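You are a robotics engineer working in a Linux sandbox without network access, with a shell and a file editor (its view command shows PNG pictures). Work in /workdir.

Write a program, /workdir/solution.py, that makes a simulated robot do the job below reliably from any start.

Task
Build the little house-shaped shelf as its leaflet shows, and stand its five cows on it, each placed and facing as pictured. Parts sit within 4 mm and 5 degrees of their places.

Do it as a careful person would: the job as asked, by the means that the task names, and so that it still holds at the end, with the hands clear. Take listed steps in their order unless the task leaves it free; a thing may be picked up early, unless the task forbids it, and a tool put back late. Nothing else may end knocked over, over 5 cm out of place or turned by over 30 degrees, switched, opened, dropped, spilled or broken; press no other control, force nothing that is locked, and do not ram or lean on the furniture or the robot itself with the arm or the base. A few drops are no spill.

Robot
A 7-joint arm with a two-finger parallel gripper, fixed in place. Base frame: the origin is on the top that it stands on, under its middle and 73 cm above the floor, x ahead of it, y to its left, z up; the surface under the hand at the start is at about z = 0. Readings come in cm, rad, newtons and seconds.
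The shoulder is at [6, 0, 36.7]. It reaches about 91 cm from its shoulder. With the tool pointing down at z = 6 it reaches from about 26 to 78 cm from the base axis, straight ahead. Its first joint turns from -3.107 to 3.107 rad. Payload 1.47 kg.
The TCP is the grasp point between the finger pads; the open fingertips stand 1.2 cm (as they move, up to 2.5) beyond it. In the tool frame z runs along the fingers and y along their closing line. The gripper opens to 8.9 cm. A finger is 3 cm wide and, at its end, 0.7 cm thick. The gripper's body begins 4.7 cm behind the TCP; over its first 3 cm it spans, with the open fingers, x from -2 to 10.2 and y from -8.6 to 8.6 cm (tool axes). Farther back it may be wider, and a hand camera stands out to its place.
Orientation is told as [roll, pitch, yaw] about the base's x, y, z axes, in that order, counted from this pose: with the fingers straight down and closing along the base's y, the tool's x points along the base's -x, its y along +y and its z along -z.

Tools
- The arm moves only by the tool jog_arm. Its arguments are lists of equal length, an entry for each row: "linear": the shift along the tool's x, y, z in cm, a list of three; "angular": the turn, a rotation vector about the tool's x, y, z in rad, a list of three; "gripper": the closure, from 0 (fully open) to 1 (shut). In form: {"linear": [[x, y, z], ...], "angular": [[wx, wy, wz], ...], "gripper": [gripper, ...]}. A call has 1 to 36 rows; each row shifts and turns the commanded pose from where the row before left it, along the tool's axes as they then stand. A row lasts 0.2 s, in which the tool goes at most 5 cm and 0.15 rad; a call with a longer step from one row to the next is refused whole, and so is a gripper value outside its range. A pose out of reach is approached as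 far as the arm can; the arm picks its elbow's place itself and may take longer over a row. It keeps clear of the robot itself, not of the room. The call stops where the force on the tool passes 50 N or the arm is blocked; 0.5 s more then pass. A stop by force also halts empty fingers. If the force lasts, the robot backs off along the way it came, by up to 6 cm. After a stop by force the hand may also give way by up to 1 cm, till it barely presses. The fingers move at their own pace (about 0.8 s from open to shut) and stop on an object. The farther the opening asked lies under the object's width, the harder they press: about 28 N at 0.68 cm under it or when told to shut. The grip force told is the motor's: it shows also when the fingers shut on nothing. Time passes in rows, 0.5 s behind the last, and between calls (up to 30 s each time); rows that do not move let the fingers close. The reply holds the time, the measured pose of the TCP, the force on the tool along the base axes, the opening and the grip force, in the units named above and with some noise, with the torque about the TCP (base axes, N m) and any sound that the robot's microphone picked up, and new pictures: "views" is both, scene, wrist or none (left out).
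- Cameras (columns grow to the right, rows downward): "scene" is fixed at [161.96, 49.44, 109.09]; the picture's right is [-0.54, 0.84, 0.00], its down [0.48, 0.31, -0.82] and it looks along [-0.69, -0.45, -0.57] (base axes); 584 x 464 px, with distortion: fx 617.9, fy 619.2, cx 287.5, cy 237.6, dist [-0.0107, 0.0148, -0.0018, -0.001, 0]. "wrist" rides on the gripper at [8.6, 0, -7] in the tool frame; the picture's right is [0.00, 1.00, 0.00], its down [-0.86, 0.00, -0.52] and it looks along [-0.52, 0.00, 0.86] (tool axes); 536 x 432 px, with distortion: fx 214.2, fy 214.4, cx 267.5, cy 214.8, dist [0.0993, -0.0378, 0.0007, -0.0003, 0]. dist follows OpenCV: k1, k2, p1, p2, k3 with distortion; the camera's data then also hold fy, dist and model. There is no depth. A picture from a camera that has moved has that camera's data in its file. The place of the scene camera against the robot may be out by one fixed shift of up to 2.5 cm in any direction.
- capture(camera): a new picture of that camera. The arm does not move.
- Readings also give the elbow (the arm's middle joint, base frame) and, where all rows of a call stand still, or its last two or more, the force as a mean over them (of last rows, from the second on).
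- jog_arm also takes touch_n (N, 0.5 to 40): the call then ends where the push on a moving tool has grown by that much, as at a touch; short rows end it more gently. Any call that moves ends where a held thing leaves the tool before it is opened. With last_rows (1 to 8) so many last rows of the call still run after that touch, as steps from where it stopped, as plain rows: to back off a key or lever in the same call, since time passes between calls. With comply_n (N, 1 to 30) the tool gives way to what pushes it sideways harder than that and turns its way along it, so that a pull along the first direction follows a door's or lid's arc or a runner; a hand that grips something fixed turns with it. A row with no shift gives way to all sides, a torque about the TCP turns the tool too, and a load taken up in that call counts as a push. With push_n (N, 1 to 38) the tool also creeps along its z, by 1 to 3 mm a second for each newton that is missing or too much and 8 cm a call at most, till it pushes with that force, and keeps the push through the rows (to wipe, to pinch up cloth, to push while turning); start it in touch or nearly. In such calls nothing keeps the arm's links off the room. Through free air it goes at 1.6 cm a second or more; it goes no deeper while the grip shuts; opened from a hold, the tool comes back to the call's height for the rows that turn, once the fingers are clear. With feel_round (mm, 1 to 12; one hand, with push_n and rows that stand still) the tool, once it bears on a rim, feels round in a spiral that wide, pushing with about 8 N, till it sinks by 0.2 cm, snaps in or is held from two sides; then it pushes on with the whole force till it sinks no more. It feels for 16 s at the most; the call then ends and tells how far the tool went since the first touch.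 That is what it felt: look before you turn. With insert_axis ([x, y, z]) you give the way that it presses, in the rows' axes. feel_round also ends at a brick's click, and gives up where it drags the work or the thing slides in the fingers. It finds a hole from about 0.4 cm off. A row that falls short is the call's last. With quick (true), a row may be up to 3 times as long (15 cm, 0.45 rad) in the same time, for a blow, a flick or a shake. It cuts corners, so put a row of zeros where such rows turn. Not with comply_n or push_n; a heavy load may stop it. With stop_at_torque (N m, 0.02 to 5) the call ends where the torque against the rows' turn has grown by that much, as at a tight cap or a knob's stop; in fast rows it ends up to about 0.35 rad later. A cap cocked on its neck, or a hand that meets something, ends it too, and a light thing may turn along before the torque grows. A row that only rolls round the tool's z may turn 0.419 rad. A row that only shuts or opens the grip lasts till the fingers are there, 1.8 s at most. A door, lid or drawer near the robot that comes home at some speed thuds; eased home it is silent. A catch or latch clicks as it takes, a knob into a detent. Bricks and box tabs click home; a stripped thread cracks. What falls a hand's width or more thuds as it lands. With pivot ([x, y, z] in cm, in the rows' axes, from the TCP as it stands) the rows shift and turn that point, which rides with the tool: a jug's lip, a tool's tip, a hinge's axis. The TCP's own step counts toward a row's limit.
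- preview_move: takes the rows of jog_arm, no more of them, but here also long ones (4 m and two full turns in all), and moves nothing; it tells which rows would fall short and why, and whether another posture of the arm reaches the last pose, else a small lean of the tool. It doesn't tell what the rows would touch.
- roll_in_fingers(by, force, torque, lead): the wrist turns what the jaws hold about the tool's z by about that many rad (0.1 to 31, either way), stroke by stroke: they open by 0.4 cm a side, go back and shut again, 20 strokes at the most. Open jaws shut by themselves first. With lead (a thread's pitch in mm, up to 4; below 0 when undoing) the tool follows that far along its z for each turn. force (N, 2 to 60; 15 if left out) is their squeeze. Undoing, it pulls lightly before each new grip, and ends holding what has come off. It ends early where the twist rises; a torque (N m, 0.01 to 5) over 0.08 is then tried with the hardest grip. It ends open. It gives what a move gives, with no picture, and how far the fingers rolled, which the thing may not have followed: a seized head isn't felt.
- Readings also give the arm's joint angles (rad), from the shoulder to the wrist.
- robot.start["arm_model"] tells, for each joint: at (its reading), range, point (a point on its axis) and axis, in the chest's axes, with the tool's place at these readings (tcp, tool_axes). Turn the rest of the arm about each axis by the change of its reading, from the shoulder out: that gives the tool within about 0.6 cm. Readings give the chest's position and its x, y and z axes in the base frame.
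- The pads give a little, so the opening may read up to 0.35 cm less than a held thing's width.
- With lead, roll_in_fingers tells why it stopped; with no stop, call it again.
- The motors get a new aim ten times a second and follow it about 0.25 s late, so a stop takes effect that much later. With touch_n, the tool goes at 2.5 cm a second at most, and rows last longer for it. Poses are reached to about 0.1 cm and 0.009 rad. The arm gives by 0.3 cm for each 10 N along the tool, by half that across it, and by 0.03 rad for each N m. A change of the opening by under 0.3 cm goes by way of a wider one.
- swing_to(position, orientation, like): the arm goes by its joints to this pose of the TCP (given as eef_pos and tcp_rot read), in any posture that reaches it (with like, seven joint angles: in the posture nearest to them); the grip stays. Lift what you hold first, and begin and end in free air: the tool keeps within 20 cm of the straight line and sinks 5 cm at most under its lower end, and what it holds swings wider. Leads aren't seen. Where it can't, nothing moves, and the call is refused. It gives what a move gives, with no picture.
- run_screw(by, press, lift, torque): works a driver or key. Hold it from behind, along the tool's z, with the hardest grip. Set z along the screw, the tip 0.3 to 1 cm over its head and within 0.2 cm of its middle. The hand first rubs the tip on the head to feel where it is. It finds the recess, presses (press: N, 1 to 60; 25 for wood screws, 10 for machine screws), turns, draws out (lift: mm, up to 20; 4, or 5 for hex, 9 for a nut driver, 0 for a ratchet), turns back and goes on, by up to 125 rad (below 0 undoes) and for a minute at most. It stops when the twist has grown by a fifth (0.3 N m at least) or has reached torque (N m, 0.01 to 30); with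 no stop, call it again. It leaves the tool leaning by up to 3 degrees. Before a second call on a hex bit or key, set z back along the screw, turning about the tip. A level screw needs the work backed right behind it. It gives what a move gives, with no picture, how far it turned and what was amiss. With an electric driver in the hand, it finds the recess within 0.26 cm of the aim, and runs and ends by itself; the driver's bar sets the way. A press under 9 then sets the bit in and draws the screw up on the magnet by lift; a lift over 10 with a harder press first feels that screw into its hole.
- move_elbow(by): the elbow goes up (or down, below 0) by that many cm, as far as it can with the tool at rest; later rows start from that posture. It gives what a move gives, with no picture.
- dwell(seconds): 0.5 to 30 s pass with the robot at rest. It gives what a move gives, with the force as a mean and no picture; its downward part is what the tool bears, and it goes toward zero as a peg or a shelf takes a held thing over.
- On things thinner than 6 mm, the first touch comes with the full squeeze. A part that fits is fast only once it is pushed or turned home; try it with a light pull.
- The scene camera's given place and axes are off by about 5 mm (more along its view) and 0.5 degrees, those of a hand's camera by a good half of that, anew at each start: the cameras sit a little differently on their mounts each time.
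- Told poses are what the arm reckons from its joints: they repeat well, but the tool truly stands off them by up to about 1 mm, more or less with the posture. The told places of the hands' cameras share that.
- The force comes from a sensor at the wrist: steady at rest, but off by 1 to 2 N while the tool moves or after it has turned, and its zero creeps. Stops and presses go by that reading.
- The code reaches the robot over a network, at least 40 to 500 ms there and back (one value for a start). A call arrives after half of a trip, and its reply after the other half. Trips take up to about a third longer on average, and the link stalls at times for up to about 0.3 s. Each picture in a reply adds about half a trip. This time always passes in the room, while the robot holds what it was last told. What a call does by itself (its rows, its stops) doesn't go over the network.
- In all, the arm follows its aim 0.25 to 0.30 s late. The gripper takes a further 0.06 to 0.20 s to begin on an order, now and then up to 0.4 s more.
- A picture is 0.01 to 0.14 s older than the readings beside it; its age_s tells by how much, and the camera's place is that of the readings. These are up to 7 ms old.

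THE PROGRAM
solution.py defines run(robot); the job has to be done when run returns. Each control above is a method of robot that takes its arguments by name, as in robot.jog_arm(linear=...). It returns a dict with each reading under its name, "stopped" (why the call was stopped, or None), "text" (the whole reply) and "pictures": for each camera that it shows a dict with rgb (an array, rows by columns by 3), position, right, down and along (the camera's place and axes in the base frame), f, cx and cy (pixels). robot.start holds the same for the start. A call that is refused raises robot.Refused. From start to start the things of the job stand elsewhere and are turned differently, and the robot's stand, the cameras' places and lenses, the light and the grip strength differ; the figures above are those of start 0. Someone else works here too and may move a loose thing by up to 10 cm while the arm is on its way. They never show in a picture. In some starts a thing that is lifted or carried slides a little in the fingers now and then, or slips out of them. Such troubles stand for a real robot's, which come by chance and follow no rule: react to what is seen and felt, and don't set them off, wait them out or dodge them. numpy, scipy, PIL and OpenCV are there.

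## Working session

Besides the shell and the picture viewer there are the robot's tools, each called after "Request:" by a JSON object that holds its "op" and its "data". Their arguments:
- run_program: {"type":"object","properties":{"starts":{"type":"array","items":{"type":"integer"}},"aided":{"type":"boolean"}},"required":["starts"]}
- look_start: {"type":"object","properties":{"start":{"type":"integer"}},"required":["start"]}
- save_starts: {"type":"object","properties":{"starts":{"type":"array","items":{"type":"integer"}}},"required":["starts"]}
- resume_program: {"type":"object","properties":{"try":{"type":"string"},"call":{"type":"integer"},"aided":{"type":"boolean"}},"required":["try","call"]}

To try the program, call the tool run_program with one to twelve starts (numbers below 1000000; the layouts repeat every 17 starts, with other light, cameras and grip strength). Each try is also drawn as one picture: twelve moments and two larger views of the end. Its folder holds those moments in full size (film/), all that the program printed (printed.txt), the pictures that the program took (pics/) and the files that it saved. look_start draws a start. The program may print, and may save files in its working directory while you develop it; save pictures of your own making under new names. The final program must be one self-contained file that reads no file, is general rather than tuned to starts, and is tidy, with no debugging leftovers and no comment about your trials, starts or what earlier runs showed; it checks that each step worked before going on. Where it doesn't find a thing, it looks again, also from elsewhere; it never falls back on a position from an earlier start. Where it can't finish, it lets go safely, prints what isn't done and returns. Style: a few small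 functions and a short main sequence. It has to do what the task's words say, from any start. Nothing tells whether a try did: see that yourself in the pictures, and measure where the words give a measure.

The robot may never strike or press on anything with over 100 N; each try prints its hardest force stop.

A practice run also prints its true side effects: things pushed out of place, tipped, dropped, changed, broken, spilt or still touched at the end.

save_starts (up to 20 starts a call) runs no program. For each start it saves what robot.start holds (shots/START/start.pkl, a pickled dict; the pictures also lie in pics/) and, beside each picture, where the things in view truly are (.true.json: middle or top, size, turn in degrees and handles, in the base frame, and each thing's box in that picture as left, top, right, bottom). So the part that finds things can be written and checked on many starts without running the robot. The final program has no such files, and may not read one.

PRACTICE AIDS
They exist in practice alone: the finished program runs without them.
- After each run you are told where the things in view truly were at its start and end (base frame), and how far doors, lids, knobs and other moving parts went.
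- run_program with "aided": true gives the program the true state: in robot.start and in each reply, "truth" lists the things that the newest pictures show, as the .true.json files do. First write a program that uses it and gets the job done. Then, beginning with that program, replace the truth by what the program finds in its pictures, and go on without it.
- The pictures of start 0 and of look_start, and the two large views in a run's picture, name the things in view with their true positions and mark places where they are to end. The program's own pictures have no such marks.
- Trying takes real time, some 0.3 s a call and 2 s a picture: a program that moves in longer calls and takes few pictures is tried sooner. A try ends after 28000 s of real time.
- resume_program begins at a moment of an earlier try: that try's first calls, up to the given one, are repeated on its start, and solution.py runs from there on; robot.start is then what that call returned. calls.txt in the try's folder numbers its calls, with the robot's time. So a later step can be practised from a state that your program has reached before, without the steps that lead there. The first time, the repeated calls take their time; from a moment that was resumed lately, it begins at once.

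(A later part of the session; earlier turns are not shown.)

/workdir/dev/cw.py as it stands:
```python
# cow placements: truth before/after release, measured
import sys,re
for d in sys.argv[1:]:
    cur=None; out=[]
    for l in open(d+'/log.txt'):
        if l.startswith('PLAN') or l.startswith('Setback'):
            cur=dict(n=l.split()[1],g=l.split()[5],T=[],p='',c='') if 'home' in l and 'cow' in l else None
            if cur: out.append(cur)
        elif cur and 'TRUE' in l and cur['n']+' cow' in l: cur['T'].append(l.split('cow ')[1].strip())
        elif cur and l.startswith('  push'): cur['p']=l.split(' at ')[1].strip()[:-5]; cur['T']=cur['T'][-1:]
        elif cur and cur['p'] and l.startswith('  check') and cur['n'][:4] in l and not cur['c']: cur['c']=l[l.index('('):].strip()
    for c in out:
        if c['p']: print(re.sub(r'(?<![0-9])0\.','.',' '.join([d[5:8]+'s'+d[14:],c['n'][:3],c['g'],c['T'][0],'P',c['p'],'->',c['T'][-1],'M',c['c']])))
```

```bash
cd /workdir && cat dev/pk.py; python dev/pk.py runs/016_* | cut -c1-260 | head -90; cat dev/sb.sh dev/rg.sh dev/ed.py
```

```text
# pokes per fitting
import sys,re
for d in sys.argv[1:]:
    out=[]; cur=None
    for l in open(d+'/log.txt'):
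        if l.startswith('PLAN'):
            cur=[l.split()[1][:4],[]] if 'home' in l and 'cow' not in l else None
            if cur: out.append(cur)
        m=re.match(r'  push#\d+ to (\S+) at \((\S+) (\S+) (\S+)\) (TOUCH)?',l)
        if m and cur: cur[1].append([float(x) for x in m.groups()[:4]]+[bool(m[5])])
    f=lambda x:('%.2f'%x).replace('0.','.')
    print(d[5:],' | '.join('%s %d(%s %s)%s'%(n,len(P),f(P[-1][1]),f(P[-1][2]),f(p[-1][3])) for n,p in out for P in [[q for q in p if q[0]==p[0][0]]] if P))
016_start17 side 1(-.06 .01).04 | side 1(.01 -.02).07 | shel 1(-.04 .03)-.09 | slat 3(-.01 -.04)-.02 | slat 1(-.00 -.04)-.05 | slat 1(.01 -.02).02 | top 2(.02 -.04).03 | roof 1(.03 .04).02
016_start18 side 1(-.06 .03).08 | side 1(.03 -.00).12 | shel 1(-.05 -.03)2.16 | shel 1(.01 .07)-.02
016_start19 side 1(.03 .01).12 | side 1(-.02 -.04).10 | shel 1(-.09 .06)-.04 | slat 3(.02 -.02)-.05 | slat 1(-.04 .04).01 | slat 2(.04 .02)-.02 | top 2(-.10 .06).14 | roof 1(.08 .03).03
016_start20 side 1(.00 -.01).11 | side 1(.04 .01).06 | shel 1(-.04 -.02)-.11 | slat 1(.02 .04).11 | slat 1(-.02 .02).05 | slat 1(.00 .03).02 | top 1(.01 .01)-.01 | roof 1(.04 -.00).04
016_start21 side 1(.06 -.01).13 | side 1(-.04 -.03).12 | shel 1(.06 -.01)-.04 | slat 12(.04 .18).05 | slat 27(.09 -.08)-.04 | slat 1(-.00 .12).10 | top 3(.04 -.13).07 | roof 1(.06 .04)-.03
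016_start22 side 1(.03 -.01).10 | side 1(-.02 .04).05 | shel 1(.01 .01)-.01 | slat 1(.02 -.05).02 | slat 19(.74 -1.67)1.73
016_start23 side 1(-.01 -.01).07 | side 1(.03 -.03).06 | shel 1(-.01 .02)-.06 | slat 1(.02 .02).02 | slat 11(.01 -.16).22 | slat 25(.02 .27)-.06 | top 4(.10 .09).06 | roof 1(.04 -.01)-.02
016_start24 side 1(-.04 -.02).05 | side 1(-.04 -.03).06 | shel 1(-.00 -.01)-.01 | slat 1(.03 -.11).01 | slat 1(.01 -.04).45
016_start25 side 1(.02 .00).04 | side 1(.04 -.01).03 | shel 1(-.03 .00)4.73 | shel 1(.04 .06)3.06 | shel 1(-.02 .05)-.12
016_start26 side 1(.04 -.07).13 | side 1(-.00 .00).07 | shel 2(.03 .05)-.03
# setbacks with the plan before each
for d in "$@"; do echo -n "${d#runs/}: "; grep -e '^PLAN' -e '^Setback' -e Error $d/log.txt | grep -B1 --no-group-separator -e '^Setback' -e Error -e straighten -e DRAG| sed -e 's/^PLAN//; s/ board//g; s/ cow//g; s/^Setback: \(the \)\?/!/; s/ : /:/; s/park(.*/P/; s/ home//' | cut -c1-42 | uniq -c | sed 's/^ *1 //; s/^ *\([0-9]*\) /\1x /' | tr '\n' '|' | cut -c1-${W:-600}; echo; done
# rg.sh 015s0 from to : log between call numbers
awk -v a=$2 -v b=$3 '/^    #/{n=substr($1,2)+0} n>=a&&n<=b' runs/$(echo $1 | sed s/s/_start/)/log.txt | awk -v all=${4:-0} 'all||!/^    #/ || /stopped|\[/' | sed -e 's/; the commanded pose is now the measured one//; s/q([^)]*)//; s/views=wrist/V/; s/stopped in row/st/' -e 's/grooved side board/side/;s/pointed back slat/slat/;s/little //;s/sliding shelf board/shelf/;s/^ *//; s/\([ (-]\)0\.\([0-9]\)/\1.\2/g' | cut -c1-170
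def sub(f,a,b):
    f='/workdir/'+(f if '/' in f else 'src/'+f); s=open(f).read(); assert s.count(a)==1,(s.count(a),a); open(f,'w').write(s.replace(a,b))
def cut(f,a,z,b):
    f='/workdir/'+(f if '/' in f else 'src/'+f); s=open(f).read(); assert s.count(a)==1,(s.count(a),a); i=s.index(a); j=s.index(z,i+1) if z else len(s); open(f,'w').write(s[:i]+b+s[j:])
```

```bash
cd /workdir && sh dev/sb.sh runs/016_start22; grep -n -e '^PLAN' -e hold# runs/016_start22/log.txt | sed -n 6,22p | cut -c1-140; cat dev/th3.py | head -40; python dev/cw.py runs/016_* | cut -c1-250
```

```text
016_start22: #203 slat:7 g0|!slat is not properly between the fingers|#268 slat:8 g1|!plinth is not where it was|12x !hand cannot get at the black|

130:  hold#101 q0.66/0.99 v0.59 (0.12 0.01 0.10)(0.1 0.9 0.0)
155:PLAN#116 black cow : 14 g4 home
193:PLAN#145 pink cow : 11 g4 home
230:PLAN#171 shelf board : 4 g1 home
260:  hold#193 q0.97/0.97 v0.29 (-0.01 0.00 -0.17)(0.0 0.0 -0.0)
282:PLAN#203 slat : 7 g0 home
316:  hold#226 q0.23/0.88 v0.53 (0.02 0.00 -0.50)(-0.3 -0.1 0.0)
320:  hold#229 q0.23/0.81 v0.54 (0.00 0.19 -0.55)(-2.4 -0.0 -0.0)
326:  hold#232 q0.93/0.96 v0.54 (-0.02 -0.11 0.11)(1.5 0.1 -0.0)
332:  hold#236 q0.76/0.85 v0.54 (0.01 -0.31 0.13)(3.8 -0.1 0.0)
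385:PLAN#268 slat : 8 g1 home
404:  hold#283 q0.25/0.99 v0.55 (-0.01 -0.11 0.11)(0.9 0.2 -0.0)
426:  hold#290 q0.73/0.37 v0.22 (0.01 0.55 -0.08)(8.7 -0.2 -0.1)
442:  hold#297 q0.40/0.21 v0.27 (0.01 0.36 -0.16)(11.1 -0.0 0.0)
459:  hold#304 q0.73/0.41 v0.14 (0.00 0.30 -0.08)(5.5 -0.1 0.1)
472:  hold#311 q0.70/0.23 v0.24 (0.00 0.44 -0.08)(7.9 -0.1 0.0)
483:  hold#318 q0.70/0.75 v0.09 (0.00 -0.07 -0.83)(0.9 -0.1 -0.0)
# still vs free in-hand fits at first look after each grip
import sys,time; A=sys.argv[1:]; __name__='x'
exec(open('dev/ov.py').read()); np.set_printoptions(suppress=True,precision=2,linewidth=200)
f2=lambda v,n=2:' '.join(('%.*f'%(n,x)).replace('0.','.') for x in v)
SL=[pose(x,0,z,pitch=p) for x,z in ((0,0),(.6,.6),(-.6,.6)) for p in range(-10,11,5)]
for d in A:
    prev=None; o=[]
    for f in sorted(glob.glob(d+'/r[0-9]*.pkl'),key=lambda f:int(f.split('/r')[-1][:-4]))[8:130]:
        h=pickle.load(open(f,'rb'))[3]; n=f.split('/r')[-1][:-4]
        if h is not None and h!=prev and h<10:
            b,r=state(d,n); b.arm.rows=lambda *a,**k:None; v=b.view(); p=b.held; S=b.sights([v],p); pl=b.arm.tool@b.in_hand; ax=b.arm.tool@pose(z=1.2)
            st=refine(p.kind,pl,S,(.02,.02,.02,.004,.003,.004),ax,(2,2))
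            fr=best(refine(p.kind,ax@s@inv(ax)@pl,S,(.3,.02,.3,.004,.1,.004),ax) for s in (SL if st.quality<.85 else [pose()]))
            sh,tu=offset(ax,fr.place@inv(st.place)@ax)
            o.append('%s%s %s/%s v%s (%s) %s'%(p.kind.name[:2],n,f2([st.quality]),f2([fr.quality]),f2([fr.in_view],1),f2(sh[::2]),f2([np.degrees(tu[1])],1)))
        prev=h
    print(d[5:],' | '.join(o))
016s17 bla g5 (-4.0 -.9 5.7) -2.0 13 P (-.014 .085 0 -> (-3.9 -.7 4.6) 2.0 0 M (-.04 -.10 -.04)(.3 .4 1.6)
016s17 pin g4 (3.9 -.2 5.7) -4.0 13 P (-.035 -.066 0 -> (3.9 -.6 4.6) -3.0 0 M (-.13 -.08 -.01)(.3 -.7 -2.1)
016s17 bro g4 (-3.7 -1.0 13.1) -2.0 13 P (-.054 .029 0 -> (-3.7 -.6 12.0) 1.0 0 M (.18 -.07 .00)(-.0 .1 .8)
016s17 whi g4 (4.1 -1.0 13.1) 3.0 13 P (.058 -.011 0 -> (4.0 -.8 12.0) 4.0 0 M (-.02 -.25 -.02)(.2 .1 4.1)
016s17 yel g0 (.3 -.5 20.4) -1.0 0 P (.028 .034 -0 -> (.2 -.5 19.4) -1.0 0 M (.14 .00 -.03)(.0 .1 -.6)
016s18 bla g4 (-4.0 -1.0 5.7) -1.0 13 P (-.014 -.099 0 -> (-4.0 -.7 4.6) 2.0 0 M (-.02 -.03 -.02)(.2 -.2 .5)
016s18 pin g4 (3.9 -.3 5.8) -1.0 13 P (-.001 -.011 0 -> (3.9 -.6 4.6) 2.0 0 M (-.02 .00 -.02)(.3 -.4 2.2)
016s19 bla g4 (-3.8 -.9 5.7) -2.0 13 P (-.028 -.113 .079)  -> (-3.8 -.5 4.6) .0 0 M (.08 .01 -.06)(.1 .3 -.2)
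016s19 pin g4 (3.6 .0 5.7) -3.0 13 P (.066 .079 0 -> (3.6 -.4 4.6) .0 0 M (-.41 .07 -.04)(.3 -.8 .9)
016s19 bro g4 (-3.7 -.8 13.1) -3.0 13 P (-.046 -.014 .052)  -> (-3.8 -.4 12.0) .0 0 M (.07 -.01 -.02)(.0 -.1 -.1)
016s19 whi g4 (4.1 -.8 13.0) 2.0 13 P (.061 .051 0 -> (4.1 -.4 12.0) .0 0 M (.05 .02 -.03)(.1 -.1 -.6)
016s19 yel g0 (.3 -.3 20.5) .0 0 P (.047 .007 -0 -> (.3 -.3 19.4) .0 0 M (.17 .18 -.02)(-.1 .1 -1.2)
016s20 bla g4 (-4.0 -.9 5.8) -2.0 13 P (.015 .010 0 -> (-3.9 -.5 4.6) 1.0 0 M (.05 .05 -.09)(.2 .2 -.5)
016s20 pin g4 (3.9 -.0 5.8) -1.0 13 P (.110 .081 0 -> (4.0 -.4 4.6) .0 0 M (.06 .04 -.01)(.1 -.9 1.0)
016s20 bro g4 (-4.1 -.8 13.1) .0 13 P (.009 -.044 0 -> (-4.1 -.6 12.0) 3.0 0 M (-.02 -.12 -.03)(.0 .1 1.6)
016s20 whi g4 (3.9 -.9 13.1) 2.0 13 P (.064 .035 .017)  -> (3.8 -.4 12.0) 1.0 0 M (-.07 .08 -.02)(.0 .1 .4)
016s20 yel g0 (-.1 -.4 20.5) .0 0 P (-.062 -.006 -0 -> (-.1 -.4 19.4) .0 0 M (-.12 .04 -.01)(.1 .3 -.3)
016s21 bla g4 (-3.8 -.9 5.8) -3.0 13 P (-.146 .092 0 -> (-3.9 -.5 4.6) .0 0 M (.04 .01 -.02)(.3 .5 -.9)
016s21 pin g4 (3.9 -.0 5.7) -2.0 13 P (.084 .067 0 -> (3.9 -.4 4.6) 1.0 0 M (-.03 .10 -.00)(-.0 -.5 .8)
016s21 bro g4 (-3.9 -.9 13.1) -2.0 13 P (-.157 .022 0 -> (-4.0 -.6 12.0) 1.0 0 M (.03 -.08 -.01)(-.0 .0 .9)
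016s21 whi g4 (4.1 -.8 13.1) 1.0 13 P (.009 .008 0 -> (4.1 -.4 12.0) -3.0 0 M (.10 .07 .01)(.0 -.1 -1.9)
016s21 yel g0 (.1 -.4 20.4) -1.0 0 P (-.001 -.025 -0 -> (.1 -.4 19.4) -1.0 0 M (.07 .13 -.04)(.1 .1 -1.3)
016s22 bla g4 (-3.9 -1.0 5.8) -2.0 13 P (-.100 -.018 -0 -> (-4.0 -.6 4.6) 2.0 0 M (-.03 .04 .00)(.2 .2 .1)
016s22 pin g4 (3.9 -.1 5.7) -2.0 13 P (-.033 -.022 -0 -> (3.9 -.5 4.6) 2.0 0 M (-.05 .05 .07)(.3 -.4 1.8)
016s23 bla g4 (-3.7 -.8 5.8) -1.0 13 P (.036 .072 .068)  -> (-3.9 -.5 4.6) 1.0 0 M (.07 .10 -.01)(.2 .6 -.3)
016s23 pin g4 (3.9 -.1 5.8) -2.0 13 P (.022 -.038 0 -> (3.9 -.6 4.6) 1.0 0 M (-.08 .01 .02)(.4 -.4 1.5)
016s23 bro g8 (-4.0 -.9 13.1) -2.0 13 P (-.050 -.039 .044)  -> (-4.0 -.5 12.0) .0 0 M (-.04 -.03 -.02)(-.0 .0 .0)
016s23 whi g4 (4.0 -1.0 13.1) 3.0 13 P (.030 -.039 0 -> (3.9 -.6 12.0) -1.0 0 M (-.10 -.06 .04)(.0 .0 .4)
016s23 yel g0 (.2 -.4 20.5) .0 0 P (-.013 .010 -0 -> (.1 -.5 19.4) .0 0 M (.05 .09 .03)(.2 .1 -.9)
016s24 bla g4 (-3.9 -.2 5.7) 2.0 13 P (.015 .035 0 -> (-3.8 -.5 4.6) -1.0 0 M (.14 .01 -.05)(.2 .0 -2.0)
016s24 pin g4 (4.0 -.1 5.7) .0 13 P (.142 .059 .070)  -> (4.1 -.5 4.6) 1.0 0 M (.21 .03 -.03)(.3 -.4 2.1)
016s25 bla g4 (-3.8 -1.0 5.7) -2.0 13 P (.035 -.028 0 -> (-3.8 -.6 4.6) -1.0 0 M (.15 -.05 -.04)(.4 -.0 -1.2)
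016s25 pin g4 (3.8 -.0 5.7) -1.0 13 P (-.033 .013 .073)  -> (3.9 -.3 4.6) 2.0 0 M (-.16 .11 -.04)(-.0 -.1 2.2)
016s26 bla g4 (-3.9 -1.0 5.7) -2.0 13 P (.034 -.012 .057)  -> (-3.9 -.6 4.6) .0 0 M (.01 -.09 -.04)(.4 .6 -2.0)
016s26 pin g4 (3.9 -.2 5.7) -1.0 13 P (.036 -.058 .028)  -> (3.9 -.6 4.6) 1.0 0 M (-.04 -.07 -.01)(.1 -.7 1.2)
```

```bash
cd /workdir && sh dev/rg.sh 016s22 276 312 1 | cut -c1-130; rm -f v/a.png; python dev/ov.py v/a.png 016s22:283,286,290,297
```

```text
#276 jog 4  t531 (12.75 -24.76 3.54) F(.1 .3 .3) w 3.59 28.1   
#277 jog 1 V t532 (12.75 -24.76 3.54) F(.0 .1 .1) w 3.59 28.3   
check#277 slat q0.99 v0.52 c0.00 (-.08 .03 .01)(-.0 -.0 .2)
#278 jog 6  t534 (12.68 -24.76 6.58) F(.0 .4 -.3) w 3.59 27.9   
#279 jog 7  t536 (13.69 -25.95 22.68) F(.2 .1 -.3) w 3.59 27.8   
#280 swi 0  t538 (25.00 -28.31 25.06) F(.4 .2 -.1) w 3.59 28.5   
#281 swi 0  t540 (35.45 -27.72 25.45) F(.5 -.0 -.2) w 3.59 27.3   
#282 swi 0  t542 (45.68 -23.78 23.93) F(.5 .1 -.4) w 3.59 27.8   
#283 jog 1 V t543 (45.65 -23.79 23.95) F(.5 .2 -.2) w 3.59 28.0   
hold#283 q0.25/0.99 v0.55 (-.01 -.11 .11)(.9 .2 -.0)
house#283 q0.55 v0.04 (-.09 -.11 -.00)(.0 .0 .5)
#284 jog 4  t546 (45.61 -23.78 31.98) F(.5 .2 -.7) w 3.59 28.0   
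#285 swi 0  t547 (46.35 -34.22 30.99) F(.6 -.1 -.9) w 3.59 27.8   
#286 jog 1 V t548 (46.37 -34.22 31.05) F(.5 .2 -.2) w 3.59 27.7   
TRUE side (8.8 -.6 9.4) .0 0
TRUE side (-8.8 -.5 9.4) .0 0
TRUE slat (-5.2 2.6 9.3) .0 2
TRUE slat (-5.0 3.3 29.0) .0 1
TRUE black cow (-4.0 -.5 4.6) 2.0 0
#287 jog 1  t550 (46.46 -34.23 31.05) F(.3 .2 -.3) w 3.59 28.3   ['out of reach, approached as far as the arm can: row 1 (row 1: t
#288 jog 12  t553 (46.45 -34.26 14.09) F(.4 .3 -.3) w 3.59 28.1   
#289 jog 1 touch=10 t554 (46.39 -33.41 13.95) F(-.8 3.5 2.8) w 3.59 28.0   
#290 jog 1 V t555 (46.38 -33.41 13.95) F(-.7 3.4 2.9) w 3.59 27.6   
TRUE green plinth (40.8 -28.9 1.1) .0 0
TRUE side (8.8 -.5 9.4) .0 0
TRUE side (-8.9 -.3 9.4) .0 0
TRUE slat (-5.2 2.4 9.3) .0 4
TRUE slat (-5.1 3.0 11.9) .0 3
TRUE shelf (-.1 -.7 9.1) 1.0 0
TRUE black cow (-4.1 -.4 4.6) 2.0 0
TRUE pink cow (3.9 -.5 4.6) 2.0 0
hold#290 q0.73/0.37 v0.22 (.01 .55 -.08)(8.7 -.2 -.1)
#291 jog 3  t558 (46.39 -33.40 13.52) F(-.8 3.4 7.2) w 3.59 28.6   
#292 jog 1  t559 (46.41 -33.42 13.27) F(-.5 3.1 7.1) w 3.59 28.1   
#293 jog 1  t560 (46.44 -33.51 13.12) F(-.2 2.1 4.9) w 3.59 28.3   
#294 jog 1  t561 (46.43 -33.56 13.07) F(-.5 1.6 4.5) w 3.59 28.2   
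#295 jog 17 touch=4 t563 (46.43 -33.55 13.00) F(-.4 1.2 -.3) w 3.59 28.0  st 6 
push#295 to .80 at (.021 -.068 1.714) TOUCH
#296 jog 3  t564 (46.44 -33.54 13.67) F(.1 .2 -.4) w 3.59 27.9   
#297 jog 1 V t565 (46.42 -33.54 13.65) F(.0 .3 -.2) w 3.59 28.2   
TRUE side (8.8 -.6 9.4) .0 0
TRUE side (-8.8 -.6 9.4) .0 0
TRUE slat (-5.2 2.4 9.9) .0 4
TRUE slat (-5.1 3.1 11.6) .0 4
TRUE shelf (.0 -.8 9.1) 2.0 0
TRUE black cow (-4.0 -.6 4.6) 2.0 0
TRUE pink cow (3.9 -.6 4.6) 2.0 0
hold#297 q0.40/0.21 v0.27 (.01 .36 -.16)(11.1 -.0 .0)
#298 jog 2  t567 (46.53 -33.50 13.40) F(-.1 .4 4.4) w 3.59 28.2   
#299 jog 1  t568 (46.52 -33.47 13.30) F(.2 .7 5.3) w 3.59 27.9   
#300 jog 1  t569 (46.59 -33.55 13.12) F(.3 .6 5.3) w 3.59 28.1   
#301 jog 1  t570 (46.58 -33.55 13.08) F(.1 .8 4.5) w 3.59 27.6   
#302 jog 17 touch=4 t572 (46.52 -33.61 13.00) F(.1 .7 .7) w 3.59 27.6  st 8 
push#302 to .80 at (.019 .068 1.712) TOUCH
#303 jog 3  t573 (46.52 -33.49 13.70) F(.1 -.0 -.6) w 3.59 28.3   
#304 jog 1 V t574 (46.51 -33.49 13.67) F(.0 .1 -.4) w 3.59 27.4   
TRUE green plinth (40.8 -28.8 1.1) .0 0
TRUE side (8.8 -.5 9.4) .0 0
TRUE side (-8.8 -.5 9.4) .0 0
TRUE slat (-5.2 2.5 10.1) .0 4
TRUE slat (-5.2 3.2 11.6) .0 4
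TRUE shelf (.0 -.7 9.1) 2.0 0
TRUE black cow (-4.0 -.5 4.6) 2.0 0
TRUE pink cow (3.9 -.6 4.6) 3.0 0
hold#304 q0.73/0.41 v0.14 (.00 .30 -.08)(5.5 -.1 .1)
#305 jog 2  t577 (46.51 -33.38 13.35) F(-.1 .6 3.4) w 3.59 27.5   
#306 jog 1  t578 (46.55 -33.41 13.25) F(.1 .3 4.3) w 3.59 28.2   
#307 jog 1  t578 (46.52 -33.47 13.22) F(-.1 .4 4.7) w 3.59 27.3   
#308 jog 1  t579 (46.52 -33.47 13.19) F(.1 .5 4.1) w 3.59 28.1   
#309 jog 19 touch=4 t581 (46.49 -33.51 12.98) F(-.2 .5 .3) w 3.59 27.9  st 8 
push#309 to .80 at (-.007 -.064 1.703) TOUCH
#310 jog 3  t583 (46.45 -33.44 13.67) F(-.1 .0 -.5) w 3.59 28.4   
#311 jog 1 V t584 (46.44 -33.44 13.65) F(-.1 .0 -.3) w 3.59 27.9   
TRUE side (8.8 -.6 9.4) .0 0
TRUE slat (-5.2 2.4 10.2) .0 4
TRUE slat (-5.1 3.1 11.6) .0 4
TRUE black cow (-4.0 -.6 4.6) 1.0 0
hold#311 q0.70/0.23 v0.24 (.00 .44 -.08)(7.9 -.1 .0)
#312 jog 2  t586 (46.46 -33.52 13.18) F(.1 .2 2.6) w 3.59 28.3   
```

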